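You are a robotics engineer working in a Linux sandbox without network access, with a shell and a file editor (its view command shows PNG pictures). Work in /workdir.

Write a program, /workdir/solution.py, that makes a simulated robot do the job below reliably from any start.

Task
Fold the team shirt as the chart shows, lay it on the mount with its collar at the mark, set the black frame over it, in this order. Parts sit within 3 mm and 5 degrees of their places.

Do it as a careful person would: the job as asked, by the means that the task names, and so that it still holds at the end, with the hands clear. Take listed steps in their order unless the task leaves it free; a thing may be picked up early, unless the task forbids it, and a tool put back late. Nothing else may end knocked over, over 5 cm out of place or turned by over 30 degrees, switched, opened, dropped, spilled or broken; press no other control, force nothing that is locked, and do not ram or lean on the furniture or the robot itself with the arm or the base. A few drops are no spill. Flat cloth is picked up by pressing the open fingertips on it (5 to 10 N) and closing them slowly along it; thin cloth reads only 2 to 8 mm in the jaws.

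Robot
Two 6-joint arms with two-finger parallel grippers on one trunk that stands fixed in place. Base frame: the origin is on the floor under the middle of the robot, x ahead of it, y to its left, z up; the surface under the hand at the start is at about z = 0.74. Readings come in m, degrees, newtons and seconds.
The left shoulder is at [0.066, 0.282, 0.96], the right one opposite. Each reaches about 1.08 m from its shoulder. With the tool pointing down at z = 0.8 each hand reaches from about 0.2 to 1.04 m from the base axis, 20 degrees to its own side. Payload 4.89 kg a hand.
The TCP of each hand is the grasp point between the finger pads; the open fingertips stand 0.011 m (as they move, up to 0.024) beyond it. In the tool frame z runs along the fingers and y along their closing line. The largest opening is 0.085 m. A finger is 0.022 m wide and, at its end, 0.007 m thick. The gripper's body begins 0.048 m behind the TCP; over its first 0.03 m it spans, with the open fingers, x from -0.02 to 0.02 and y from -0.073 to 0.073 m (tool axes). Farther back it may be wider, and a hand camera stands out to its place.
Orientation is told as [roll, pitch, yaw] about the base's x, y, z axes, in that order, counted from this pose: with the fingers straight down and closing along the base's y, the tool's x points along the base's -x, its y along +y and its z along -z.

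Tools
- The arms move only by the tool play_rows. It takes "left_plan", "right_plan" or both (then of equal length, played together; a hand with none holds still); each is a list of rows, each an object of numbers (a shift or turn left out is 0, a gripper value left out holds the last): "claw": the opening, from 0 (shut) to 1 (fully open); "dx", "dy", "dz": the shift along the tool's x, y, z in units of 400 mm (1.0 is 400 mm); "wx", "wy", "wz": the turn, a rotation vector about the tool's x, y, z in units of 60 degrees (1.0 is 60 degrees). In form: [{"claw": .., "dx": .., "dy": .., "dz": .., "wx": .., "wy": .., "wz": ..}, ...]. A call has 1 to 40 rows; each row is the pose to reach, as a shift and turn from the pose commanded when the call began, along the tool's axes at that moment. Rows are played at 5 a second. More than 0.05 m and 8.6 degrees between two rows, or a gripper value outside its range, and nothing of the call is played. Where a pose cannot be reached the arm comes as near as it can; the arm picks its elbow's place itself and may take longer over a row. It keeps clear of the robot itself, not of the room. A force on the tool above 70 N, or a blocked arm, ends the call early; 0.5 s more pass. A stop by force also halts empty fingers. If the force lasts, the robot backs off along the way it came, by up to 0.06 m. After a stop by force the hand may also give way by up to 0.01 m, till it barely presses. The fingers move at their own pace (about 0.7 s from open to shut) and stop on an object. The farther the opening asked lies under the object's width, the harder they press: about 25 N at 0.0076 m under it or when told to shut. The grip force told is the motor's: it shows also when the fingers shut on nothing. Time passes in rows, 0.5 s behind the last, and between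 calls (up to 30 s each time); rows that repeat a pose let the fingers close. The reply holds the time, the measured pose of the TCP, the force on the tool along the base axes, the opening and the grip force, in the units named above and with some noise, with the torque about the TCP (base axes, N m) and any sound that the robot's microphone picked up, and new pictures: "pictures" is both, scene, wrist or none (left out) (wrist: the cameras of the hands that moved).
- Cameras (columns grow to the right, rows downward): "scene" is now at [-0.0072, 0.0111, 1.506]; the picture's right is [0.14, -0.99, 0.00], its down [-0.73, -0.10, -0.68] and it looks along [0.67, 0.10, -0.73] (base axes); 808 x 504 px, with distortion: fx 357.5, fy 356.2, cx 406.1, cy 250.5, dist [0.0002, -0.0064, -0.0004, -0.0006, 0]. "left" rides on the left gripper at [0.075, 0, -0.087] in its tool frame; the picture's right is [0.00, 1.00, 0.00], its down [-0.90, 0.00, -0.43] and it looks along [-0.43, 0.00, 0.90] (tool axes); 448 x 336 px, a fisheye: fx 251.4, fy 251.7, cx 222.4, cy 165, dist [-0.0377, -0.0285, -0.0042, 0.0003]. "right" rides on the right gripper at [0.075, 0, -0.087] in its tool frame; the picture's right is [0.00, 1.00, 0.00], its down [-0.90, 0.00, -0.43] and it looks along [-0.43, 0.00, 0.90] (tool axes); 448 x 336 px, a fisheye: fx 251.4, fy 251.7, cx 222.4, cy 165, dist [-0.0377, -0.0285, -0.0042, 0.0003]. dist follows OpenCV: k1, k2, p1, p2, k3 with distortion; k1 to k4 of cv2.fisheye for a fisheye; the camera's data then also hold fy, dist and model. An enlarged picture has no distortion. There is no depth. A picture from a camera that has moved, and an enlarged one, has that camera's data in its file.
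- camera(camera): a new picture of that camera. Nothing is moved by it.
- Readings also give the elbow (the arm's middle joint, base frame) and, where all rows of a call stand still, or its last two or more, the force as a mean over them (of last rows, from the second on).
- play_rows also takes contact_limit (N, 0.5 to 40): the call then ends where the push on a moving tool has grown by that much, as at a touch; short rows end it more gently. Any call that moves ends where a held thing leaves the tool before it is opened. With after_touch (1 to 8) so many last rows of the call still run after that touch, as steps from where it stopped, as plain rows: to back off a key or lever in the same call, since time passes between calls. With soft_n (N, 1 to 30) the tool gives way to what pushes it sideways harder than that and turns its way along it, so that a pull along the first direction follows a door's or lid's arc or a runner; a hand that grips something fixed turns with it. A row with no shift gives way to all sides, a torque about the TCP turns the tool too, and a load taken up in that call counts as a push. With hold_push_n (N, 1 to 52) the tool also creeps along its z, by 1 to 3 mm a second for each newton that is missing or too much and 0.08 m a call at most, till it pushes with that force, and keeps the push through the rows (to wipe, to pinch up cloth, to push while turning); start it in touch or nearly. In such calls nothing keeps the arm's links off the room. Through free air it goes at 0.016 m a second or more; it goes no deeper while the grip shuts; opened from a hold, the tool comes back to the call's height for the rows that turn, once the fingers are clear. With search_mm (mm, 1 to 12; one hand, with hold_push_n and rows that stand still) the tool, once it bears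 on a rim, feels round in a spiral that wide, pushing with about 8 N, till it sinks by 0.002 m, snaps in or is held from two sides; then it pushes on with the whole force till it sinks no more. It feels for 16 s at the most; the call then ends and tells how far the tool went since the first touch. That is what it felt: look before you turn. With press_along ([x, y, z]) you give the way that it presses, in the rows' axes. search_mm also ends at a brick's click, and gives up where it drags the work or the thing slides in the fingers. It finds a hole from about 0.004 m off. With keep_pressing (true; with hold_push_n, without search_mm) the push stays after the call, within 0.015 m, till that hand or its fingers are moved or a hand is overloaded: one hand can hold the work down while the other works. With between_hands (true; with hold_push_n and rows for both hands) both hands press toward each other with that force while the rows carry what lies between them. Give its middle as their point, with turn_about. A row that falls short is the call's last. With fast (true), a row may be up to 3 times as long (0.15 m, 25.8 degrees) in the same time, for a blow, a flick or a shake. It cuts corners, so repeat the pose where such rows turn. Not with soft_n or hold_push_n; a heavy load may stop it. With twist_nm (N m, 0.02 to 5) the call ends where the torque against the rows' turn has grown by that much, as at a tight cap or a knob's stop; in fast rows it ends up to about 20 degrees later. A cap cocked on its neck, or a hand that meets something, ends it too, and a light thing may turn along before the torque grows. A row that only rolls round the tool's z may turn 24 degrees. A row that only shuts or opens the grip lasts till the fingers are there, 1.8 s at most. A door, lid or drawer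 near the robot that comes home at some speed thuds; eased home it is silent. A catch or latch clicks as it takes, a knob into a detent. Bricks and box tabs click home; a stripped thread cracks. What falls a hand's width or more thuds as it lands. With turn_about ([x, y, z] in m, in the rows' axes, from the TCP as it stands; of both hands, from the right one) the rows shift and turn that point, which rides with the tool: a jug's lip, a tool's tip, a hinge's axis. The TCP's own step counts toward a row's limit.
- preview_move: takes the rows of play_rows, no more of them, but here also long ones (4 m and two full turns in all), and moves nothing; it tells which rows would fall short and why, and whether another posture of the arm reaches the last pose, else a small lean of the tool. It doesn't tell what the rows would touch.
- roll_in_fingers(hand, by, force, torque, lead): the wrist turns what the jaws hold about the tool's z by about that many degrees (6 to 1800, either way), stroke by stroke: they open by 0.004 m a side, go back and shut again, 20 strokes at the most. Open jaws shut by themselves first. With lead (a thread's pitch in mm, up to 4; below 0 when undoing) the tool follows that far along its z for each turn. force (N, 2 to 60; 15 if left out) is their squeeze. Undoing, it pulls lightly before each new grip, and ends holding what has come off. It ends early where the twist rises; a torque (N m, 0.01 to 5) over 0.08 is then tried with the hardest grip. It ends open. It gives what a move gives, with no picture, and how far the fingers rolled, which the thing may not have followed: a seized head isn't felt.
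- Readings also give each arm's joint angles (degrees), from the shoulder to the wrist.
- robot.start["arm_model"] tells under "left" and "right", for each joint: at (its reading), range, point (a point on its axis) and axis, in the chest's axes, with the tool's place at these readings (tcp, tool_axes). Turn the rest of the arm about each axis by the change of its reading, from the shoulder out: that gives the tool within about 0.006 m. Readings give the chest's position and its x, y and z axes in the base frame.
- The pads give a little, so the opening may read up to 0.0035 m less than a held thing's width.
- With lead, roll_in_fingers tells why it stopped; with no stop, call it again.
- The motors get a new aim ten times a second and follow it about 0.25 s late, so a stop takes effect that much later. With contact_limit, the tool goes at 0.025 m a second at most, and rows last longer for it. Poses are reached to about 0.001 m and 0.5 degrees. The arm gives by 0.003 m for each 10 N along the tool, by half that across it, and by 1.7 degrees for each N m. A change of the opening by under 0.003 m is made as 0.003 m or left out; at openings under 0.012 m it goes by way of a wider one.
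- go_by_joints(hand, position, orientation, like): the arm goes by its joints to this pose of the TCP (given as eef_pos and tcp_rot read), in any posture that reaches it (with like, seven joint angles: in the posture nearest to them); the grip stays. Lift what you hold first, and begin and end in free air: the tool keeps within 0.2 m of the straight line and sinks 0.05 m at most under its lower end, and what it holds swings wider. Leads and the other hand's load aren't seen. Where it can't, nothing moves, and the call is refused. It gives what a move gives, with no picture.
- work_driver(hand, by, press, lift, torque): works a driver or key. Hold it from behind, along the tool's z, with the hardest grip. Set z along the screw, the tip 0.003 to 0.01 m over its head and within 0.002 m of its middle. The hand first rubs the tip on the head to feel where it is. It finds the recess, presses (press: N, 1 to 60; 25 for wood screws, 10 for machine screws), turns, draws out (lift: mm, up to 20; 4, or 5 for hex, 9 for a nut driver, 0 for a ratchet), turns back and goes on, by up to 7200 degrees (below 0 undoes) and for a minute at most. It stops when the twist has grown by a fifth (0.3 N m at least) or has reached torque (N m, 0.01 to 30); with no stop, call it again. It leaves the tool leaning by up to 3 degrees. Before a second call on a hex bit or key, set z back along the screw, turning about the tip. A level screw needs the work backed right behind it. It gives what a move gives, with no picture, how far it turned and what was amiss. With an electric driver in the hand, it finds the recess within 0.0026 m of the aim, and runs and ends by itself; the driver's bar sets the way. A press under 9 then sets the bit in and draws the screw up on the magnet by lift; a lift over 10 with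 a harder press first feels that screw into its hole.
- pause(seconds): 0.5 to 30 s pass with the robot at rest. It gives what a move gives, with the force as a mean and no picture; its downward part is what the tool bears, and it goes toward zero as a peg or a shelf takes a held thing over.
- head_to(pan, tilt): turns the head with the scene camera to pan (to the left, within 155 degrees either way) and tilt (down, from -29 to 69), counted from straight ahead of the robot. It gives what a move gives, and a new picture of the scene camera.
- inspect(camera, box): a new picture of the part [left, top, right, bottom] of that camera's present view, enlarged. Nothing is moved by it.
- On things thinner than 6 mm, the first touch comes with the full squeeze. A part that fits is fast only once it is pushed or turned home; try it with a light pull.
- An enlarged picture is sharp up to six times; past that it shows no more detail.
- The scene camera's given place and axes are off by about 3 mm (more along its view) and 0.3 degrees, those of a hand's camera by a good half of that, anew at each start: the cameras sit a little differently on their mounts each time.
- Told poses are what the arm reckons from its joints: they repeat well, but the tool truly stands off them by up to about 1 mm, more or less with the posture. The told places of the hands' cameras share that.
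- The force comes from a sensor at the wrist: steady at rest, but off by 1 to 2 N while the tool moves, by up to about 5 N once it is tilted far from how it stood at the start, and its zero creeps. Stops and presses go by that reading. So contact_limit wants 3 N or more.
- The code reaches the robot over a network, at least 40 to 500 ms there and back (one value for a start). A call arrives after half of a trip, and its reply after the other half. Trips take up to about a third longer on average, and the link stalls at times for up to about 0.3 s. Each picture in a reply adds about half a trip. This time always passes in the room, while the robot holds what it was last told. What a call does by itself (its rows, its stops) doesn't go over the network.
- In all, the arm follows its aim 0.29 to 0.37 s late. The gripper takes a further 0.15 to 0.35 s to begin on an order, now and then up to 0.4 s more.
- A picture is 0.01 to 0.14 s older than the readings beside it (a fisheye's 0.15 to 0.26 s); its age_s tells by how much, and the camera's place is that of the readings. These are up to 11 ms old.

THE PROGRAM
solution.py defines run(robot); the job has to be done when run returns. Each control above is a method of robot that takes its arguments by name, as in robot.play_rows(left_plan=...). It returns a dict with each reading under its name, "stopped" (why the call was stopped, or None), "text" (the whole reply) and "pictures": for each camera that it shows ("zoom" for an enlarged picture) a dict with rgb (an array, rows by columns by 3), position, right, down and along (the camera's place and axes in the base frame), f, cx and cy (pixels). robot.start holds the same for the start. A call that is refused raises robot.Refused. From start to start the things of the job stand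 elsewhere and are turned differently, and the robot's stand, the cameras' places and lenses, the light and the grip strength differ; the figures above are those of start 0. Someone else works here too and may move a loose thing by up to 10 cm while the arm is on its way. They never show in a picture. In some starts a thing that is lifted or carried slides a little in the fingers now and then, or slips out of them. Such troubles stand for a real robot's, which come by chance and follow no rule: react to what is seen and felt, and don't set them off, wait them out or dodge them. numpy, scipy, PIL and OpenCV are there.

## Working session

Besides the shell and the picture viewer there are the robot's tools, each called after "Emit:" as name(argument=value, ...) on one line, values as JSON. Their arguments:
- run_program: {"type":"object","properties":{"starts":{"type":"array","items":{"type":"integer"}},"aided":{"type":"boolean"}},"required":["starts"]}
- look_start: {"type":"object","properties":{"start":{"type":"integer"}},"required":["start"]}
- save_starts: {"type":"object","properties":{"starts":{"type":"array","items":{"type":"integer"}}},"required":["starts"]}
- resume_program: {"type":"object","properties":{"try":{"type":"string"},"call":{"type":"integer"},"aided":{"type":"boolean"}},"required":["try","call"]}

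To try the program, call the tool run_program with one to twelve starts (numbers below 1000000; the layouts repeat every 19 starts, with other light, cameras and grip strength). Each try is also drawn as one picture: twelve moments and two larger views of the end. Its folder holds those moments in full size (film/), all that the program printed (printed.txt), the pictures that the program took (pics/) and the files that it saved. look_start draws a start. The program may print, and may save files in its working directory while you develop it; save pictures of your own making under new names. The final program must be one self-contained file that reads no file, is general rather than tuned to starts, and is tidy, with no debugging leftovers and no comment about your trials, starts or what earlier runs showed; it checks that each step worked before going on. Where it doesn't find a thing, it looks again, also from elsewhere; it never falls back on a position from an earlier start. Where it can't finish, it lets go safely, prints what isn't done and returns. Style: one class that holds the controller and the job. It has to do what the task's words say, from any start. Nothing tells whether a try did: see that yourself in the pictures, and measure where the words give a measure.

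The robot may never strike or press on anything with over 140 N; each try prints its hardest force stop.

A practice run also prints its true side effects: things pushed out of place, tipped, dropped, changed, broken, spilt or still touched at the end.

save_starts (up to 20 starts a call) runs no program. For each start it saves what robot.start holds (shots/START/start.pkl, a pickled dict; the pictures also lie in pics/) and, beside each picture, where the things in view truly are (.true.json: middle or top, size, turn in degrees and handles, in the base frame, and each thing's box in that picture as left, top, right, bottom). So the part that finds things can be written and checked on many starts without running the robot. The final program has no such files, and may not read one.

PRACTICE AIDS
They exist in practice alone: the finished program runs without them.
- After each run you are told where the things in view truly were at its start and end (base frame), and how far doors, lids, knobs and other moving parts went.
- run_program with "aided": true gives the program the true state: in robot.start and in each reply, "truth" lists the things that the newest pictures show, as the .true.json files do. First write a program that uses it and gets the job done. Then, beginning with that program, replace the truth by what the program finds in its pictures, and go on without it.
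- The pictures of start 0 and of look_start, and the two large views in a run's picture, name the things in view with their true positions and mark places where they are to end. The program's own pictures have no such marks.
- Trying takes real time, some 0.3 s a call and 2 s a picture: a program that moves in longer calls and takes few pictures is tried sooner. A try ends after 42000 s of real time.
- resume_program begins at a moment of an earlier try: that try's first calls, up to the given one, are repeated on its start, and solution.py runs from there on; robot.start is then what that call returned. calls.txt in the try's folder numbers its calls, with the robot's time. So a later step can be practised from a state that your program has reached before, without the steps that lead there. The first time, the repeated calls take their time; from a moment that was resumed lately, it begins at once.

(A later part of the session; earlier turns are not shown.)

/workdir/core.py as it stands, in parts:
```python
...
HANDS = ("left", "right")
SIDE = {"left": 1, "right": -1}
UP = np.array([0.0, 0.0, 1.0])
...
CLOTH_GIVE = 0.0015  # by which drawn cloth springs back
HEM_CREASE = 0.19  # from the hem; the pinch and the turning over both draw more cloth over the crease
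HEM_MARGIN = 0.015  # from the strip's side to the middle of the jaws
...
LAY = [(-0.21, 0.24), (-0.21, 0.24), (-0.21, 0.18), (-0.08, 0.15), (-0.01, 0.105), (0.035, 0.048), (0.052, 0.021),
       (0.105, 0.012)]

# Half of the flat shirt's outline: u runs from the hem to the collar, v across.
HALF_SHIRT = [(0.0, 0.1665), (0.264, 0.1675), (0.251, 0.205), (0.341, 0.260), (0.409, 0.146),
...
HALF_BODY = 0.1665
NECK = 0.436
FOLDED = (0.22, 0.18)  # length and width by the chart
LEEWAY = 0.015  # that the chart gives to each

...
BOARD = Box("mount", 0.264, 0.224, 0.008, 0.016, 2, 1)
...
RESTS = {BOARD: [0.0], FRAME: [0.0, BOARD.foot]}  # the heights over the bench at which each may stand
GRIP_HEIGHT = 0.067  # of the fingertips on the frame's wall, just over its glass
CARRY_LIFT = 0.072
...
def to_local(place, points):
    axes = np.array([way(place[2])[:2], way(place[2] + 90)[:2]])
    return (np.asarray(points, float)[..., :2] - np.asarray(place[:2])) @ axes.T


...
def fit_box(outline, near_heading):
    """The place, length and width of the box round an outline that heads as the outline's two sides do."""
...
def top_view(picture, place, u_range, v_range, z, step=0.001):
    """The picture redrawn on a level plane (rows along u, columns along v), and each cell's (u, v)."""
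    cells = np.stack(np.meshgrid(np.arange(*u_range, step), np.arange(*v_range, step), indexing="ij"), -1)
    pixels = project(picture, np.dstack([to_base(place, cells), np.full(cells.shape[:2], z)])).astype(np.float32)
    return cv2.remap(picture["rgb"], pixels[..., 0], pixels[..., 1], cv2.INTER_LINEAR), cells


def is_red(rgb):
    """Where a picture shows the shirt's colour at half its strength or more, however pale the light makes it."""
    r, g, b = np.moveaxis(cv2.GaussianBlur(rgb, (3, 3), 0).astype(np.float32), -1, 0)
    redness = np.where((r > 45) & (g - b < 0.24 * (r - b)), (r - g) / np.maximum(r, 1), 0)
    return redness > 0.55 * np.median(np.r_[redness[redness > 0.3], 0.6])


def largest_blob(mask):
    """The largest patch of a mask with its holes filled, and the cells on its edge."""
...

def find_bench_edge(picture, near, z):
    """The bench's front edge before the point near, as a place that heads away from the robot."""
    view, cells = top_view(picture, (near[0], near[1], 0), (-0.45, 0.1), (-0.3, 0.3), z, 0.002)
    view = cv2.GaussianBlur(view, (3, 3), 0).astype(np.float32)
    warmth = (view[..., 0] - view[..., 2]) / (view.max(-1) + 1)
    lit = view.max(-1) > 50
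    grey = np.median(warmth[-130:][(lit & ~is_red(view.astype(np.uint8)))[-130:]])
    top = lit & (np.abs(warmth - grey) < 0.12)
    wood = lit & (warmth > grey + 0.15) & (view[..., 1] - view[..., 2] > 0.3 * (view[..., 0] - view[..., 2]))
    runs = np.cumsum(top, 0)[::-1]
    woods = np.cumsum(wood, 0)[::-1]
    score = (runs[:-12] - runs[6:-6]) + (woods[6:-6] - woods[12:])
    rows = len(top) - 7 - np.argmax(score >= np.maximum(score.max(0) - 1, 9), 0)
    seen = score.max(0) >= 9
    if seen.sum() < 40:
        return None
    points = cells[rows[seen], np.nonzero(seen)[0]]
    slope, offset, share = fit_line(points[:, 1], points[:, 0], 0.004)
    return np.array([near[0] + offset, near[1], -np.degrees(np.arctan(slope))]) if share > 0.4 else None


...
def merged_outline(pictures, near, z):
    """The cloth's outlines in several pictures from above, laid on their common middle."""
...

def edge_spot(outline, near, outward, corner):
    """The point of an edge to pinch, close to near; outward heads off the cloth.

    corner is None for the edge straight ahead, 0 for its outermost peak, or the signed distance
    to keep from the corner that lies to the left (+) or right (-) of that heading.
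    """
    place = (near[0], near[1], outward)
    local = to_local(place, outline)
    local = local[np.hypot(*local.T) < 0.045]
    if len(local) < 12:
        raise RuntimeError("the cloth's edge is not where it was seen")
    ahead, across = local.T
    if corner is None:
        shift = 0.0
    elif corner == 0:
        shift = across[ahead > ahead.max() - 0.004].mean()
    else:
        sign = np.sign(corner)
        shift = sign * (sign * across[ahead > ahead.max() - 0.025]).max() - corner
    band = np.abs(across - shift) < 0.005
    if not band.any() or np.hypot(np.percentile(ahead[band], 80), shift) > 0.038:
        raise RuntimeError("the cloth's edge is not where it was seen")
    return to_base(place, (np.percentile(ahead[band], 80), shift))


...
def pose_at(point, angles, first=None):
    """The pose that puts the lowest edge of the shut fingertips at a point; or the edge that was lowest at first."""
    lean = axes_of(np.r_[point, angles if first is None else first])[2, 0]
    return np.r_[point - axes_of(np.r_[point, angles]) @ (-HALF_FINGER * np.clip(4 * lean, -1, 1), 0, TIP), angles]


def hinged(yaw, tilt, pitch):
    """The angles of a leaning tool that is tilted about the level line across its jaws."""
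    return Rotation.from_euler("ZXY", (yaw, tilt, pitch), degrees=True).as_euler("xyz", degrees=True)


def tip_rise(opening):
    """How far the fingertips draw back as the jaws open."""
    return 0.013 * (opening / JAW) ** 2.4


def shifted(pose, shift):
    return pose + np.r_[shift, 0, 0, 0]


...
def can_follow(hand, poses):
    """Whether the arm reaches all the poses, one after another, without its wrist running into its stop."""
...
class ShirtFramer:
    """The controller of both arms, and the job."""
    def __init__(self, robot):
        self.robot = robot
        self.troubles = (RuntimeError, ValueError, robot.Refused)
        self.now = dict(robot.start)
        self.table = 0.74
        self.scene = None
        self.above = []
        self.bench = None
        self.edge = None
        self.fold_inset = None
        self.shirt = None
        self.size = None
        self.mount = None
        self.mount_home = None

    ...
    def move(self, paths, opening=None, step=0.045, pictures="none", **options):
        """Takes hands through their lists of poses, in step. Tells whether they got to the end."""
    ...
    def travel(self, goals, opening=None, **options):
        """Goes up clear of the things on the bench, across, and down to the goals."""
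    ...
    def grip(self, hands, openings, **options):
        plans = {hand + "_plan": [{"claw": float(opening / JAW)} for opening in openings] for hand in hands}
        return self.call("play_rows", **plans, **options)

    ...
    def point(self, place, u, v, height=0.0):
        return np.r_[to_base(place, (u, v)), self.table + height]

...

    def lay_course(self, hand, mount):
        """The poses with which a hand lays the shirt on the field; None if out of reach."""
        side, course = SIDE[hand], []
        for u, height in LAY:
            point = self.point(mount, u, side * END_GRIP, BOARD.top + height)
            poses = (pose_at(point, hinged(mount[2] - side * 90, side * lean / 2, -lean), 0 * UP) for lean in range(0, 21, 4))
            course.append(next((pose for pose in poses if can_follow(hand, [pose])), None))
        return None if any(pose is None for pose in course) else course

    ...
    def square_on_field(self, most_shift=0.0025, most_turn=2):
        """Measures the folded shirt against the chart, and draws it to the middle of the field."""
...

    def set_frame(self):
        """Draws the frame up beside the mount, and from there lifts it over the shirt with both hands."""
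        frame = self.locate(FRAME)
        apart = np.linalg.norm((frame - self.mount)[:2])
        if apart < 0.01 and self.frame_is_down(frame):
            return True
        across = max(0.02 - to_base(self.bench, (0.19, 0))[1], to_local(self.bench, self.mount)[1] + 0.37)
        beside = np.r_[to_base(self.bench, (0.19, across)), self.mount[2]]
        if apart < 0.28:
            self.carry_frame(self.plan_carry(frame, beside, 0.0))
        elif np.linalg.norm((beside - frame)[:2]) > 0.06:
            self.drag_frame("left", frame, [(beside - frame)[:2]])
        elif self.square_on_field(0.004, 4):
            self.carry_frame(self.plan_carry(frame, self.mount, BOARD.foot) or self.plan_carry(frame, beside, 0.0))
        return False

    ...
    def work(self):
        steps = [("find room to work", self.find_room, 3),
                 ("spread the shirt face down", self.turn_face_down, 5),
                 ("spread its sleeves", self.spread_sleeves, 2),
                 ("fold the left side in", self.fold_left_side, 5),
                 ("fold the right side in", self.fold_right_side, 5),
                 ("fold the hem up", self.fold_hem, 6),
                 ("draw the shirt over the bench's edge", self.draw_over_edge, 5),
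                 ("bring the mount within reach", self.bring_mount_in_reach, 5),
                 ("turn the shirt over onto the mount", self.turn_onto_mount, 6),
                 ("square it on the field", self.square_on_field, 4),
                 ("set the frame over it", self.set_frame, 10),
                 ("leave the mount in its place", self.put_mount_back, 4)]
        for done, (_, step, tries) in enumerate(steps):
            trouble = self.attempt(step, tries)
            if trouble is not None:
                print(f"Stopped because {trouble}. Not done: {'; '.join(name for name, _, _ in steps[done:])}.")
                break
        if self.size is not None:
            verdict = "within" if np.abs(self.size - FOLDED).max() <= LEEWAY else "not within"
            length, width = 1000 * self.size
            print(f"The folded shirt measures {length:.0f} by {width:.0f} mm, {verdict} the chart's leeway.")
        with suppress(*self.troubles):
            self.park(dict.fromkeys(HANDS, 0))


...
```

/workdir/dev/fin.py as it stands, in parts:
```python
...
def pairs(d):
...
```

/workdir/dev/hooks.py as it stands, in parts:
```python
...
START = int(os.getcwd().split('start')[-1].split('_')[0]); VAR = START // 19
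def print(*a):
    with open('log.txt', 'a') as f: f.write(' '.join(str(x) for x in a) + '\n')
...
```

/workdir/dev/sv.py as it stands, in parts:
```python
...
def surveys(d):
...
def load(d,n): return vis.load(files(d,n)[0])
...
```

```bash
cd /workdir && cat > dev/t_collar.py <<'E'
import sys,glob,re; sys.path[:0]=['/workdir','/workdir/dev']
from core import *
import sv
def reach(pics,outline,packet,z):
    tops=[]
    for p in pics:
        view,cells=top_view(p,packet,(-0.04,0.07),(-0.03,0.03),z)
        blob=largest_blob(~is_red(view))[0]
        tops.append(cells[blob][:,0].max())
    u,v=to_local(packet,outline).T
    return [u[(s*v>0.03)&(s*v<.06)].max()-np.mean(tops) for s in (1,-1)], [u[(s*v>0.065)&(s*v<.07)].max()-np.mean(tops) for s in (1,-1)], u[np.abs(v)<.01].max()-np.mean(tops)
for run in sys.argv[1:]:
  for d in sorted(glob.glob(f'/workdir/dev/keep/{int(run):03d}_*')):
    S=sv.surveys(d)
    if 'laid' not in S: continue
    pics,f=S['laid'][-1]; P=[sv.load(d,n) for n in pics]; z=.768
    o=merged_outline(P,f[:3],z); pk,size=fit_box(o,f[2])
    fin=[l for l in open(d+'/log.txt') if 'PACKET' in l][-1]; g=[float(x) for x in re.findall(r'-?\d+\.\d*',fin)]
    a,b,c=reach(P,o,pk,z)
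    print(run,d.split('start')[1],'peaks',(1000*np.array(a)).astype(int),'sh',(1000*np.array(b)).astype(int),'mid',int(1000*c),'| neck %.0f top %.0f'%(1000*g[7],1000*(g[9]-.756)))
E
OMP_NUM_THREADS=1 python3 dev/t_collar.py 21 22 24 | sort -k4
```

```text
24 1022 peaks [47 73] sh [49 62] mid 42 | neck 69 top 38
24 1000 peaks [53 72] sh [48 66] mid 57 | neck 82 top 47
21 870 peaks [63 70] sh [59 61] mid 62 | neck 92 top 39
24 1006 peaks [65 69] sh [63 64] mid 55 | neck 89 top 34
22 895 peaks [67 73] sh [62 67] mid 57 | neck 92 top 29
22 921 peaks [68 69] sh [59 65] mid 58 | neck 92 top 30
21 848 peaks [68 70] sh [65 66] mid 61 | neck 98 top 35
24 999 peaks [69 81] sh [63 68] mid 65 | neck 92 top 42
22 966 peaks [70 73] sh [67 63] mid 62 | neck 97 top 32
24 1016 peaks [71 70] sh [64 56] mid 59 | neck 102 top 30
24 1019 peaks [72 73] sh [67 62] mid 63 | neck 105 top 31
24 1002 peaks [72 77] sh [65 64] mid 64 | neck 102 top 32
21 862 peaks [72 79] sh [66 64] mid 67 | neck 96 top 29
21 873 peaks [73 73] sh [62 66] mid 62 | neck 101 top 34
24 1020 peaks [73 73] sh [67 62] mid 60 | neck 100 top 31
21 828 peaks [73 73] sh [68 64] mid 63 | neck 95 top 33
21 875 peaks [73 74] sh [64 65] mid 64 | neck 99 top 34
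24 1012 peaks [74 72] sh [67 62] mid 60 | neck 99 top 31
21 845 peaks [74 75] sh [69 68] mid 64 | neck 92 top 36
22 904 peaks [74 87] sh [65 79] mid 69 | neck 94 top 32
22 937 peaks [75 71] sh [68 65] mid 65 | neck 97 top 32
21 847 peaks [75 75] sh [60 62] mid 63 | neck 103 top 31
24 1024 peaks [75 78] sh [61 67] mid 64 | neck 107 top 33
21 830 peaks [76 68] sh [70 66] mid 63 | neck 90 top 39
22 925 peaks [76 76] sh [65 67] mid 60 | neck 98 top 30
24 995 peaks [77 77] sh [69 69] mid 63 | neck 93 top 31
22 961 peaks [77 80] sh [69 66] mid 64 | neck 96 top 30
24 1004 peaks [78 73] sh [69 65] mid 62 | neck 98 top 33
21 884 peaks [78 75] sh [68 64] mid 67 | neck 97 top 33
22 954 peaks [78 76] sh [70 69] mid 70 | neck 96 top 30
22 946 peaks [79 72] sh [71 69] mid 69 | neck 94 top 32
22 906 peaks [81 76] sh [72 66] mid 65 | neck 100 top 30
22 924 peaks [82 76] sh [66 73] mid 69 | neck 98 top 32
21 819 peaks [82 80] sh [76 70] mid 69 | neck 89 top 36
21 891 peaks [82 88] sh [78 84] mid 85 | neck 88 top 33
22 936 peaks [95 97] sh [92 96] mid 97 | neck 74 top 41
```

```bash
cd /workdir && python3 - <<'E'
s=open('core.py').read()
s=s.replace('''# Half of the flat shirt's outline''','''# The fingertips' way over a shoulder that lies turned over, likewise.
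STROKE = [(0.02, 0.04), (0.02, 0.009), (0.085, 0.01), (0.135, 0.018), (0.135, 0.06)]
PRINT_TO_COLLAR = 0.075  # from the top of the chest's print to the peaks of the flat collar

# Half of the flat shirt's outline''',1)
s=s.replace('''def find_bench_edge(''','''def print_top(picture, packet, z):
    """How far ahead of the folded shirt's middle its print ends."""
    view, cells = top_view(picture, packet, (-0.04, 0.07), (-0.03, 0.03), z)
    return cells[largest_blob(~is_red(view))[0]][:, 0].max()


def find_bench_edge(''',1)
s=s.replace('''    def lay_course(self, hand, mount):
        """The poses with which a hand lays the shirt on the field; None if out of reach."""
        side, course = SIDE[hand], []
        for u, height in LAY:''','''    def lay_course(self, hand, mount, stations=LAY):
        """The poses with which a hand goes up its side of the field; None if out of reach."""
        side, course = SIDE[hand], []
        for u, height in stations:''',1)
s=s.replace('''    def set_frame(self):''','''    def smooth_collar(self):
        """Strokes out a shoulder whose end of the collar falls short, while the other hand holds the shirt down."""
        z = self.table + BOARD.top + 0.012
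        u, v = to_local(self.mount, merged_outline(self.above, self.mount, z)).T
        peaks = {hand: u[np.abs(side * v - 0.045) < 0.015].max() for hand, side in SIDE.items()}
        flat = np.mean([print_top(picture, self.mount, z) for picture in self.above]) + PRINT_TO_COLLAR
        hand, other = sorted(HANDS, key=peaks.get)
        if peaks[hand] > max(flat, peaks[other]) - 0.009:
            return True
        self.stroke_shoulder(hand, other)
        return False

    def stroke_shoulder(self, hand, other):
        stroke = self.lay_course(hand, self.mount, STROKE)
        hold = self.lay_course(other, self.mount, [(-0.02, height - tip_rise(0.08)) for height in (0.035, 0.003)])
        if not (stroke and hold):
            raise RuntimeError("the collar lies out of reach")
        self.travel({hand: stroke[0], other: hold[0]}, 0.08)
        self.grip([hand], [0.0])
        self.move({other: hold[1:]}, step=0.01, contact_limit=3)
        self.move({hand: stroke[1:]}, step=0.012)
        self.move({other: [shifted(hold[0], 0.03 * UP)]})

    def set_frame(self):''',1)
open('core.py','w').write(s)
E
cat > dev/x14.py <<'E'
def report(j):
    z=j.table+BOARD.top+.012
    j.square_on_field(1,90)
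    u, v = to_local(j.mount, merged_outline(j.above, j.mount, z)).T
    top=np.mean([print_top(p, j.mount, z) for p in j.above])
    print('PEAKS',[round(u[np.abs(side * v - 0.045) < 0.015].max()-top,3) for side in (1,-1)])
    j.k=getattr(j,'k',0)+1
    cv2.imwrite(f'view{j.k}.png',top_view(j.above[0],j.mount,(-.16,.16),(-.15,.15),z)[0][:320,:300][::-1,::-1,::-1])
def dev(robot):
    j=ShirtFramer(robot)
    j.mount=np.array({1022:(.8074,-.2013,6.96),1000:(.778,-.2275,3.3),999:(.7506,-.215,-5.4),936:(.706,-.2386,1.25),870:(.8074,-.2013,6.96)}[START])
    report(j)
    j.stroke_shoulder('left','right'); report(j)
    j.stroke_shoulder('right','left'); report(j)
E
python3 - <<'E'
import sys; sys.path[:0]=['/workdir']
from core import *
class R: start={}; Refused=KeyError
j=ShirtFramer(R)
for m in [(.8074,-.2013,6.96),(.778,-.2275,3.3),(.7506,-.215,-5.4),(.706,-.2386,1.25)]:
    print([j.lay_course('left',np.array(m),[s]) is not None and np.round(j.lay_course('left',np.array(m),[s])[0][3:]).tolist() for s in STROKE+[(.105,.012),(.12,.015)]])
E
```

```text
[[4.0, -8.0, -84.0], [4.0, -8.0, -84.0], [8.0, -16.0, -85.0], False, False, [11.0, -20.0, -87.0], False]
[[4.0, -8.0, -87.0], [2.0, -4.0, -87.0], [8.0, -16.0, -89.0], False, False, [11.0, -20.0, -90.0], False]
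[[2.0, -4.0, -96.0], [2.0, -4.0, -96.0], [8.0, -16.0, -98.0], False, False, [11.0, -20.0, -99.0], False]
[[0.0, 0.0, -89.0], [0.0, 0.0, -89.0], [4.0, -8.0, -89.0], [8.0, -16.0, -91.0], [8.0, -16.0, -91.0], [4.0, -8.0, -89.0], [6.0, -12.0, -90.0]]
```

```bash
cd /workdir && python3 - <<'E'
s=open('core.py').read()
s=s.replace('def lay_course(self, hand, mount, stations=LAY):','def lay_course(self, hand, mount, stations=LAY, leans=range(0, 21, 4)):',1)
s=s.replace('-lean), 0 * UP) for lean in range(0, 21, 4))','-lean), 0 * UP) for lean in leans)',1)
s=s.replace('self.lay_course(hand, self.mount, STROKE)','self.lay_course(hand, self.mount, STROKE, range(0, 37, 2))',1)
open('core.py','w').write(s)
import sys; sys.path[:0]=['/workdir']
from core import *
class R: start={}; Refused=KeyError
j=ShirtFramer(R)
for m in [(.8074,-.2013,6.96),(.778,-.2275,3.3),(.7506,-.215,-5.4),(.706,-.2386,1.25)]:
    print([j.lay_course('left',np.array(m),[s],range(0,37,2)) is not None and np.round(j.lay_course('left',np.array(m),[s],range(0,37,2))[0][3:]).tolist() for s in STROKE+[(.105,.012),(.12,.015)]])
    m=np.array(m)
    for k in (0.5,1,1.5):
      print(k,[next((l for l in range(0,50,2) if can_follow('left',[pose_at(j.point(m,u,.065,.016+h),hinged(m[2]-90,l*k,-l),0*UP)])),None) for u,h in STROKE])
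E
```

```text
[[3.0, -6.0, -83.0], [3.0, -6.0, -83.0], [8.0, -16.0, -85.0], [16.0, -27.0, -90.0], [16.0, -27.0, -90.0], [11.0, -20.0, -87.0], [13.0, -23.0, -88.0]]
0.5 [6, 6, 18, 28, 28]
1 [6, 4, 12, 20, 20]
1.5 [4, 4, 10, 16, 16]
[[3.0, -6.0, -87.0], [2.0, -4.0, -87.0], [8.0, -16.0, -89.0], [16.0, -27.0, -94.0], [16.0, -27.0, -94.0], [11.0, -20.0, -90.0], [13.0, -23.0, -92.0]]
0.5 [6, 6, 16, 28, 28]
1 [4, 4, 12, 20, 20]
1.5 [4, 4, 10, 16, 16]
[[1.0, -2.0, -95.0], [1.0, -2.0, -95.0], [7.0, -14.0, -97.0], [16.0, -27.0, -103.0], [16.0, -27.0, -103.0], [9.0, -18.0, -98.0], [12.0, -22.0, -100.0]]
0.5 [2, 2, 14, 28, 28]
1 [2, 2, 10, 18, 18]
1.5 [2, 2, 8, 14, 14]
[[0.0, 0.0, -89.0], [0.0, 0.0, -89.0], [3.0, -6.0, -89.0], [7.0, -14.0, -90.0], [8.0, -16.0, -91.0], [4.0, -8.0, -89.0], [6.0, -12.0, -90.0]]
0.5 [0, 0, 6, 14, 16]
1 [0, 0, 4, 12, 12]
1.5 [0, 0, 4, 8, 10]
```

```bash
cd /workdir && sed -i 's/^STROKE = .*/STROKE = [(0.02, 0.04), (0.02, 0.012), (0.085, 0.014), (0.135, 0.02), (0.135, 0.06)]/' core.py && ./mk x14
```

```text
(no output)
```

Emit:
resume_program(try="024_start1022", call=169, aided=true)

```text
start 1022: the program ran to its end; ended at 514 s after 25 calls; force stops 0; side effects: none; picture: runs/025_start1022/film.png
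truly, at the start (base frame, m): red team shirt middle [0.83, 0.134, 0.742], its own corners (two of the hem, then the upper outer ends) [[0.573, 0.259, 0.742], [0.63, -0.069, 0.742], [0.986, -0.095, 0.743], [0.9, 0.402, 0.743]], the middle of its top edge [1.03, 0.168, 0.742], 100% lying open; black box frame middle [0.694, 0.605, 0.78], turned -160.0 degrees
truly, at the end (base frame, m): red team shirt middle [0.799, -0.203, 0.768], its own corners (two of the hem, then the upper outer ends) [[0.879, -0.186, 0.771], [0.871, -0.221, 0.769], [0.823, -0.143, 0.765], [0.832, -0.232, 0.773]], the middle of its top edge [0.909, -0.187, 0.758], 27% lying open; black box frame middle [0.694, 0.605, 0.78], turned -160.0 degrees; shirt mount middle [0.808, -0.201, 0.748], turned -83.0 degrees; shirt chart middle [1.164, -0.187, 0.873], turned -83.0 degrees
truly, parts that move: white mailer left inner wall turns from 90 (shut) to 0 (open) degrees: -0 at the start, -0 to -0 on the way, -0 at the end; white mailer left wall top turns from 90 (shut) to 0 (open) degrees: -0 at the start, -0 to -0 on the way, -0 at the end; white mailer left outer wall turns from 90 (shut) to 0 (open) degrees: 0 at the start, 0 to 0 on the way, 0 at the end; white mailer left back ear turns from 90 (shut) to 0 (open) degrees: 0 at the start, 0 to 0 on the way, 0 at the end; white mailer left front ear turns from 90 (shut) to 0 (open) degrees: 0 at the start, 0 to 0 on the way, 0 at the end; white mailer left lid wing turns from 90 (shut) to 0 (open) degrees: 0 at the start, 0 to 0 on the way, 0 at the end
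```

```bash
cd /workdir; grep -E "stroke_sh|PEAKS|PACKET|Trace|Error" runs/025_start1022/log.txt | sed -e 's/STOP stopped in row \([0-9]*\)[^|]*/STOP\1 /' -e 's/wall=[0-9]*//' | cut -c1-260; python3 -c "
import cv2,numpy as np
cv2.imwrite('/tmp/m.png',np.hstack([cv2.imread(f'/workdir/runs/025_start1022/view{k}.png') for k in (1,2,3)]))"
```

```text
PACKET [-0.0009  0.0001] -0.2 [0.2243 0.1788] LAID [-0.0114 -0.0004] [ 0.0692 -0.0001] 0.794 hem [0.0712 0.0578]
PEAKS [np.float64(0.048), np.float64(0.073)]
#6 play_rows travel<stroke_shoulder<dev<run t=453.3  | l [0.8182,-0.1268,0.8177] r[3.1,-5.8,-83.3] F[-0.6,0.6,0.6] w0.0804 g0.1 | r [0.7947,-0.2722,0.8041] r[0.4,-0.1,97.0] F[0.1,0.9,0.1] w0.0804 g0.1
#7 play_rows grip<stroke_shoulder<dev<run t=455.2  | l [0.8183,-0.1267,0.8177] r[3.1,-5.8,-83.3] F[-0.3,0.6,0.5] w0.0 g31.2
#8 play_rows stroke_shoulder<dev<run<<module> t=457.4  STOP4 | r [0.7958,-0.2722,0.7788] r[0.0,0.0,97.0] F[0.3,1.1,1.7] w0.0804 g1.0
#9 play_rows stroke_shoulder<dev<run<<module> t=461.9  | l [0.9265,-0.1055,0.8361] r[15.7,-26.9,-90.4] F[-1.0,2.0,0.6] w0.0 g31.0
#10 play_rows stroke_shoulder<dev<run<<module> t=463.2  | r [0.7956,-0.2723,0.8324] r[-0.1,-0.1,97.0] F[0.5,0.8,-0.6] w0.0804 g0.0
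PACKET [ 0.0012 -0.0011] -0.5 [0.2284 0.1783] LAID [-0.0104 -0.0007] [ 0.1014 -0.0002] 0.788 hem [0.0719 0.0576]
PEAKS [np.float64(0.077), np.float64(0.07)]
#16 play_rows travel<stroke_shoulder<dev<run t=488.0  | l [0.7808,-0.1332,0.8029] r[-0.5,0.1,-82.9] F[0.1,-0.3,0.6] w0.0808 g0.0 | r [0.8353,-0.2678,0.8197] r[0.0,-0.1,96.8] F[0.7,0.3,0.0] w0.0804 g0.0
#17 play_rows grip<stroke_shoulder<dev<run t=489.9  | r [0.8356,-0.2679,0.8197] r[-0.1,-0.1,96.8] F[0.5,1.2,-0.2] w0.0 g30.6
#18 play_rows stroke_shoulder<dev<run<<module> t=492.1  STOP4 | l [0.7798,-0.1349,0.7791] r[0.1,0.0,-82.9] F[0.3,1.3,2.8] w0.0808 g0.2
#19 play_rows stroke_shoulder<dev<run<<module> t=496.6  | r [0.9498,-0.2528,0.8398] r[-0.1,-0.1,96.8] F[0.7,0.6,-0.4] w0.0 g30.6
#20 play_rows stroke_shoulder<dev<run<<module> t=497.9  | l [0.7786,-0.135,0.8328] r[0.2,0.0,-82.9] F[-0.6,-0.4,0.3] w0.0808 g0.0
PACKET [ 0.0035 -0.0005] 1.2 [0.2272 0.1802] LAID [-0.0084 -0.0008] [0.1027 0.0017] 0.787 hem [0.0731 0.0609]
PEAKS [np.float64(0.075), np.float64(0.074)]
```

View /tmp/m.png

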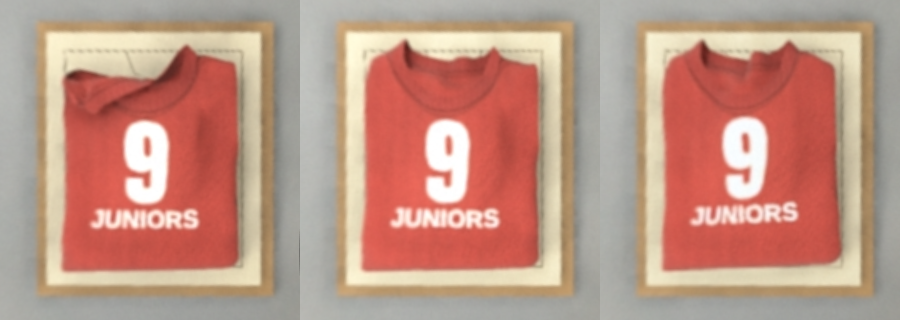

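```bash
cd /workdir && python3 - <<'E'
s=open('core.py').read()
a=s.index('    def smooth_collar(self):'); b=s.index('    def set_frame(self):')
s=s[:a]+'''    def stroke_shoulder(self, hand, other):
        """Strokes out the shoulder on one hand's side of the field, while the other hand holds the shirt down."""
        stroke = self.lay_course(hand, self.mount, STROKE, range(0, 37, 2))
        hold = self.lay_course(other, self.mount, [(-0.02, height - tip_rise(0.08)) for height in (0.035, 0.003)])
        if not (stroke and hold):
            raise RuntimeError("the collar lies out of reach")
        self.travel({hand: stroke[0], other: hold[0]}, 0.08)
        self.grip([hand], [0.0])
        self.move({other: hold[1:]}, step=0.01, contact_limit=3)
        self.move({hand: stroke[1:]}, step=0.012)
        self.move({other: [shifted(hold[0], 0.03 * UP)]})

    def tidy_on_field(self):
        """Squares the shirt, and smooths it where an end of the collar falls short, as it does when turned over."""
        if not self.square_on_field():
            return False
        short = collar_shortfalls(self.above, self.mount, self.table + ON_FIELD)
        other, hand = sorted(HANDS, key=short.get)
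        if short[hand] - np.clip(short[other], -0.005, 0) < 0.009 * (1 + self.strokes[hand]):
            return True
        print(f"The collar's {hand} end falls {1000 * short[hand]:.0f} mm short, and is stroked out.")
        self.strokes[hand] += 1
        self.stroke_shoulder(hand, other)
        return False

'''+s[b:]
a=s.index('def print_top('); b=s.index('def find_bench_edge(')
s=s[:a]+s[b:]
s=s.replace('''def edge_spot(outline''','''def collar_shortfalls(pictures, packet, z):
    """By how much each end of the collar lies nearer to the chest's print than it does on the flat shirt."""
    views = (top_view(picture, packet, (-0.04, 0.07), (-0.03, 0.03), z) for picture in pictures)
    flat = np.mean([cells[largest_blob(~is_red(view))[0], 0].max() for view, cells in views]) + PRINT_TO_COLLAR
    u, v = to_local(packet, merged_outline(pictures, packet, z)).T
    return {hand: flat - u[np.abs(side * v - 0.045) < 0.015].max() for hand, side in SIDE.items()}


def edge_spot(outline''',1)
s=s.replace('''        z = self.table + BOARD.top + 0.012
''','''        z = self.table + ON_FIELD
''',1)
s=s.replace('''GRIP_HEIGHT = 0.067''','''ON_FIELD = BOARD.top + 0.012  # the height of the folded shirt's outline on the mount
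GRIP_HEIGHT = 0.067''',1)
s=s.replace('''        self.size = None
''','''        self.size = None
        self.strokes = dict.fromkeys(HANDS, 0)
''',1)
s=s.replace('("square it on the field", self.square_on_field, 4)','("lay it flat and square on the field", self.tidy_on_field, 10)',1)
s=s.replace('HEM_CREASE = 0.19 ','HEM_CREASE = 0.188 ',1)
s=s.replace('''
# The fingertips' way over a shoulder that lies turned over, likewise.
''','''# Likewise the way of the fingertips that stroke a shoulder out.
''',1)
s=s.replace('''PRINT_TO_COLLAR = 0.075  # from the top of the chest's print to the peaks of the flat collar
''','',1)
s=s.replace('''NECK = 0.436
''','''NECK = 0.436
PRINT_TO_COLLAR = 0.075  # from the top of the chest's print to the ends of the flat collar
''',1)
open('core.py','w').write(s)
E
sed -n 34,62p core.py; cat dev/fake.py | head -70
cat > /tmp/t.py <<'E'
import sys,glob; sys.path[:0]=['/workdir','/workdir/dev']
from core import *
import sv,fin
for d in sorted(glob.glob('/workdir/dev/keep/024_*')):
    pics,f=sv.surveys(d)['laid'][-1]; r=collar_shortfalls([sv.load(d,n) for n in pics],f[:3],.768); print(d[-4:],[int(1000*x) for x in r.values()],end='; ')
from multiprocessing import Pool
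def g(d):
    P,f,_,_=fin.pairs(d)['laid']; return d[-3:],[int(1000*x) for x in collar_shortfalls(P,f,.768).values()]
print(Pool(6).map(g,sorted(glob.glob('/workdir/dev/keep/023_*'))))
E
OMP_NUM_THREADS=1 python3 /tmp/t.py
```

```text
SCOOP_TILT = 42  # any more brings the wrists onto the robot's stand

# A lower fingertip's way up under the overhang: how far behind the bench's edge, how high, and the opening.
SCOOP = [(-0.055, -0.036, JAW), (-0.014, -0.036, JAW), (-0.026, -0.014, JAW), (-0.018, 0.006, 0.06),
         (-0.005, -0.003, 0.04), (-0.004, 0.0, 0.02)]
DEEPER = [(-0.006, 0.022, 0.0), (-0.021, 0.009, 0.04)] + SCOOP[-2:]  # draws the cloth out, and reaches in again
BOTH_HALVES = 0.005  # the least opening with both shoulder and hem in the jaws

# The open end's way over the mount, which trails the fold onto it: how far past its middle, and how high over it.
LAY = [(-0.21, 0.24), (-0.21, 0.24), (-0.21, 0.18), (-0.08, 0.15), (-0.01, 0.105), (0.035, 0.048), (0.052, 0.021),
       (0.105, 0.012)]
# Likewise the way of the fingertips that stroke a shoulder out.
STROKE = [(0.02, 0.04), (0.02, 0.012), (0.085, 0.014), (0.135, 0.02), (0.135, 0.06)]

# Half of the flat shirt's outline: u runs from the hem to the collar, v across.
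HALF_SHIRT = [(0.0, 0.1665), (0.264, 0.1675), (0.251, 0.205), (0.341, 0.260), (0.409, 0.146),
              (0.440, 0.066), (0.451, 0.055), (0.442, 0.042), (0.436, 0.015)]
SHIRT = np.array(HALF_SHIRT + [(u, -v) for u, v in reversed(HALF_SHIRT)])
HALF_BODY = 0.1665
NECK = 0.436
PRINT_TO_COLLAR = 0.075  # from the top of the chest's print to the ends of the flat collar
FOLDED = (0.22, 0.18)  # length and width by the chart
LEEWAY = 0.015  # that the chart gives to each

# A box: its size, the heights of its foot and top over the bench, the colour channel that shows
# it best, and whether it is brighter (1) or darker (-1) than what lies round it.
Box = namedtuple("Box", "name length width foot top channel shade")
BOARD = Box("mount", 0.264, 0.224, 0.008, 0.016, 2, 1)
FRAME = Box("frame", 0.292, 0.252, 0.0, 0.08, 0, -1)
"""dry run: kinematic fake robot that shows the start picture; catches plain bugs"""
import sys,pickle,os,numpy as np
sys.path.insert(0,'/workdir')
from scipy.spatial.transform import Rotation as Rot
class Fake:
    class Refused(Exception): pass
    def __init__(s,i):
        s.start=pickle.load(open(f'/workdir/shots/{i}/start.pkl','rb')); s.st=dict(s.start); s.st['t']=0; s.roll={}
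    def head_to(s,**k): return dict(s.st,pictures={'scene':s.start['pictures']['scene']})
    def inspect(s,**k): return dict(s.st,pictures={'zoom':s.start['pictures']['scene']})
    def pause(s,**k): return dict(s.st,pictures={})
    def play_rows(s,**k):
        D=np.diag([-1.,1,-1]); n=0
        for h in ('left','right'):
            if h+'_plan' not in k: continue
            rows=k[h+'_plan']; n=len(rows); assert 1<=n<=40
            R=Rot.from_euler('xyz',s.st[h+'_tcp_rot'],degrees=True).as_matrix()@D; p=np.array(s.st[h+'_eef_pos']); pd=np.zeros(3); pw=Rot.identity()
            for r in rows:
                assert all(type(v) is float for v in r.values()),r
                d=np.array([r.get(x,0) for x in('dx','dy','dz')])*.4; w=Rot.from_rotvec(np.array([r.get(x,0) for x in('wx','wy','wz')])*60,degrees=True)
                assert np.linalg.norm(d-pd)<=.05 and np.degrees((pw.inv()*w).magnitude())<=8.6,(d,pd,np.degrees((pw.inv()*w).magnitude())); pd,pw=d,w
                pose=np.r_[p+R@d,Rot.from_matrix(R@w.as_matrix()@D).as_euler('xyz',degrees=True)]; a=S.arm_state(h,pose)
                if a[0]>.815 or abs(a[2])>175 or abs(a[2]-s.roll.get(h,a[2]))>90: note(f'REACH {h} {pose.round(2)} {np.round(a,3)}')
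                s.roll[h]=a[2]
                if 'claw' in r: assert 0<=r['claw']<=1; s.st[h+'_gripper_width']=max(.01,r['claw']*.085)
            s.st[h+'_eef_pos']=np.round(p+R@d,4).tolist(); s.st[h+'_tcp_rot']=np.round(Rot.from_matrix(R@w.as_matrix()@D).as_euler('xyz',degrees=True),1).tolist()
        s.st['t']=round(s.st['t']+n*.2+.5,1)
        return dict(s.st,pictures=s.start['pictures'])
import core as S
NOTES=[]
def note(x):
    import traceback
    if len(NOTES)<4: NOTES.append(x+' in '+'<'.join(t.name for t in traceback.extract_stack()[-7:-4]))
class J(S.ShirtFramer):
    stage=0; off=0
    def setup(j,i):
        e,sh,F,M=pickle.load(open('/workdir/dev/lay.pkl','rb'))[i]; j.P={S.BOARD:M+(0,0,90),S.FRAME:F+(0,0,90)}; j.log=[]
    def look_at_cloth(j,*a):
        o=super().look_at_cloth(*a)
        if not j.stage: return o
        sh=np.r_[S.to_base(j.bench,(.455+j.fw-np.clip(j.bench[0]-.49,0,.06),j.off)),j.bench[2]+180]; P=S.SHIRT.copy()
        if j.stage==2: P[:,1]=np.maximum(P[:,1],-.09)
        if j.stage>=3: P=np.array([(0,.09),(.44,.09),(.44,-.09),(0,-.09)])
        if j.stage>=4: P[:,0]=np.maximum(P[:,0],.22)
        if j.stage>=5: P[:,0]-=.33; sh=j.P[S.BOARD]
        P=P[np.linalg.norm(P-np.roll(P,1,0),axis=1)>1e-4]
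        return S.along_outline(S.to_base(sh,P),.001)[0]
    def survey(j,h): o=j.look_at_cloth(); j.overhead(o.mean(0),h); return o
    def look_for(j,b): return j.P[b].copy()
    def locate(j,b,last=None): j.overhead(j.P[b],b.top); return j.P[b].copy()
    def let_go(j,*a,**k): j.stage+=1; j.log.append(str([int(j.pose(h)[4]) for h in S.HANDS])); super().let_go(*a,**k)
    fw=0
    def grip(j,h,o,**k):
        if o==[.05]: j.stage+=1; j.log.append('lay'+str([int(j.pose(h)[4]) for h in S.HANDS]))
        return super().grip(h,o,**k)
    def slide(j,s,p,g,h): super().slide(s,p,g,h); j.fw+=S.to_local(p,g)[0]; j.off+=S.to_local(p,g)[1]; j.log.append(f'slide{j.off:.2f}')
    def push_mount(j,a): j.log.append(f'push{S.to_local(j.mount,a).round(2)}'); super().push_mount(a); j.P[S.BOARD]=j.mount.copy()
    def drag_frame(j,h,f,s,rest=0):
        super().drag_frame(h,f,s,rest); j.P[S.FRAME][:2]+=s[-1]; j.log.append('drag')
    def plan_carry(j,f,g,r): j.goal=g; return super().plan_carry(f,g,r)
    def carry_frame(j,c): super().carry_frame(c); j.P[S.FRAME]=j.goal.copy(); j.log.append('carry'+str([int(x[0][4]) for x in c.values()]))
if __name__=='__main__':
    es=S.edge_spot
    S.merged_outline=lambda *a: j.look_at_cloth()
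    S.seen_outline=lambda p,near,z,**k: None
    S.edge_spot=lambda o,near,*a: np.array(near) if o is None else es(o,near,*a)
    S.refine_bench_edge=lambda p,e,z: e
    rs=S.red_share
    for i in map(int,sys.argv[1:]) if sys.argv[1:] else range(19):
        j=J(Fake(i)); j.setup(i); S.red_share=lambda *a: rs(*a) if j.stage==0 else .7 if j.stage>=5 else 0 if j.stage==4 else 1
1000 [21, 2]; 1002 [2, -3]; 1004 [-4, 1]; 1006 [9, 5]; 1012 [0, 2]; 1016 [3, 4]; 1019 [2, 1]; 1020 [1, 0]; 1022 [26, 2]; 1024 [0, -3]; t995 [-2, -2]; t999 [5, -7]; [('969', [-1, -1]), ('970', [7, -1]), ('971', [-2, 1]), ('972', [0, 1]), ('973', [-1, 0]), ('974', [-3, -3]), ('975', [0, 0]), ('976', [-6, -4]), ('977', [-3, -1]), ('978', [1, 2]), ('979', [2, -4]), ('980', [0, -1])]
```

```bash
cd /workdir && sed -i "s/^    rs=S.red_share/    S.collar_shortfalls=lambda *a: {h:.012 if j.strokes[h]==0 else 0 for h in S.HANDS}\n    rs=S.red_share/" dev/fake.py && (for k in "0 1 2 3 4" "5 6 7 8 9" "10 11 12 13 14" "15 16 17 18"; do OMP_NUM_THREADS=1 python3 dev/fake.py $k & done; wait) 2>&1 | grep -v "stroked out\|measures" | cut -c1-170; cp core.py solution.py; cp core.py dev/core_026.py
```

```text
(no output)
```

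```bash
cd /workdir && tail -8 dev/fake.py; (for k in "0 1 2 3 4" "5 6 7 8 9" "10 11 12 13 14" "15 16 17 18"; do OMP_NUM_THREADS=1 python3 dev/fake.py $k & done; wait) 2>&1 | sed -e "s/The collar's \([a-z]*\) end falls 12 mm short, and is stroked out./\1/g" -e 's/The folded shirt measures[^"]*//' | sed 's/.*lay\[/lay[/' | cut -c1-200
```

```text
    S.edge_spot=lambda o,near,*a: np.array(near) if o is None else es(o,near,*a)
    S.refine_bench_edge=lambda p,e,z: e
    S.collar_shortfalls=lambda *a: {h:.012 if j.strokes[h]==0 else 0 for h in S.HANDS}
    rs=S.red_share
    for i in map(int,sys.argv[1:]) if sys.argv[1:] else range(19):
        j=J(Fake(i)); j.setup(i); S.red_share=lambda *a: rs(*a) if j.stage==0 else .7 if j.stage>=5 else 0 if j.stage==4 else 1
        S.print=lambda *a: None if a[0]=='PACKET' else j.log.append(str(a)); NOTES.clear()
        exec(os.environ.get('PRE','')); j.work(); print(i,j.now['t'],' '.join(j.log).replace(', ',','),*NOTES,sep=' ; ')
lay[-8,0] ("The collar's right end falls 12 mm short,and is stroked out.",) ("The collar's left end falls 12 mm short,and is stroked out.",) drag carry[0,0] drag ("",)
lay[0,0] ("The collar's right end falls 12 mm short,and is stroked out.",) ("The collar's left end falls 12 mm short,and is stroked out.",) drag carry[0,0] drag ("",)
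lay[0,0] ("The collar's right end falls 12 mm short,and is stroked out.",) ("The collar's left end falls 12 mm short,and is stroked out.",) drag carry[0,0] drag ("",)
lay[0,0] ("The collar's right end falls 12 mm short,and is stroked out.",) ("The collar's left end falls 12 mm short,and is stroked out.",) drag carry[0,0] drag ("",)
lay[0,0] ("The collar's right end falls 12 mm short,and is stroked out.",) ("The collar's left end falls 12 mm short,and is stroked out.",) drag carry[0,0] drag ("",)
lay[0,0] ("The collar's right end falls 12 mm short,and is stroked out.",) ("The collar's left end falls 12 mm short,and is stroked out.",) drag carry[0,0] drag ("",)
lay[0,0] ("The collar's right end falls 12 mm short,and is stroked out.",) ("The collar's left end falls 12 mm short,and is stroked out.",) drag carry[0,0] drag ("",)
lay[0,0] ("The collar's right end falls 12 mm short,and is stroked out.",) ("The collar's left end falls 12 mm short,and is stroked out.",) drag carry[0,0] drag ("",)
lay[0,0] ("The collar's right end falls 12 mm short,and is stroked out.",) ("The collar's left end falls 12 mm short,and is stroked out.",) drag carry[0,0] drag ("",)
lay[0,0] ("The collar's right end falls 12 mm short,and is stroked out.",) ("The collar's left end falls 12 mm short,and is stroked out.",) drag carry[0,0] drag ("",)
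lay[-8,0] ("The collar's right end falls 12 mm short,and is stroked out.",) ("The collar's left end falls 12 mm short,and is stroked out.",) drag carry[0,0] drag ("",)
lay[-8,0] ("The collar's right end falls 12 mm short,and is stroked out.",) ("The collar's left end falls 12 mm short,and is stroked out.",) drag carry[0,0] drag ("",)
lay[0,0] ("The collar's right end falls 12 mm short,and is stroked out.",) ("The collar's left end falls 12 mm short,and is stroked out.",) drag carry[0,0] drag ("",)
lay[-4,0] ("The collar's right end falls 12 mm short,and is stroked out.",) ("The collar's left end falls 12 mm short,and is stroked out.",) drag carry[0,0] drag ("",)
lay[0,0] ("The collar's right end falls 12 mm short,and is stroked out.",) ("The collar's left end falls 12 mm short,and is stroked out.",) drag carry[0,0] drag ("",)
lay[0,0] ("The collar's right end falls 12 mm short,and is stroked out.",) ("The collar's left end falls 12 mm short,and is stroked out.",) drag carry[0,0] drag ("",)
lay[0,0] ("The collar's right end falls 12 mm short,and is stroked out.",) ("The collar's left end falls 12 mm short,and is stroked out.",) drag carry[0,0] drag ("",)
lay[0,0] ("The collar's right end falls 12 mm short,and is stroked out.",) ("The collar's left end falls 12 mm short,and is stroked out.",) drag carry[0,0] drag ("",)
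lay[0,0] ("The collar's right end falls 12 mm short,and is stroked out.",) ("The collar's left end falls 12 mm short,and is stroked out.",) drag carry[0,0] drag ("",)
```

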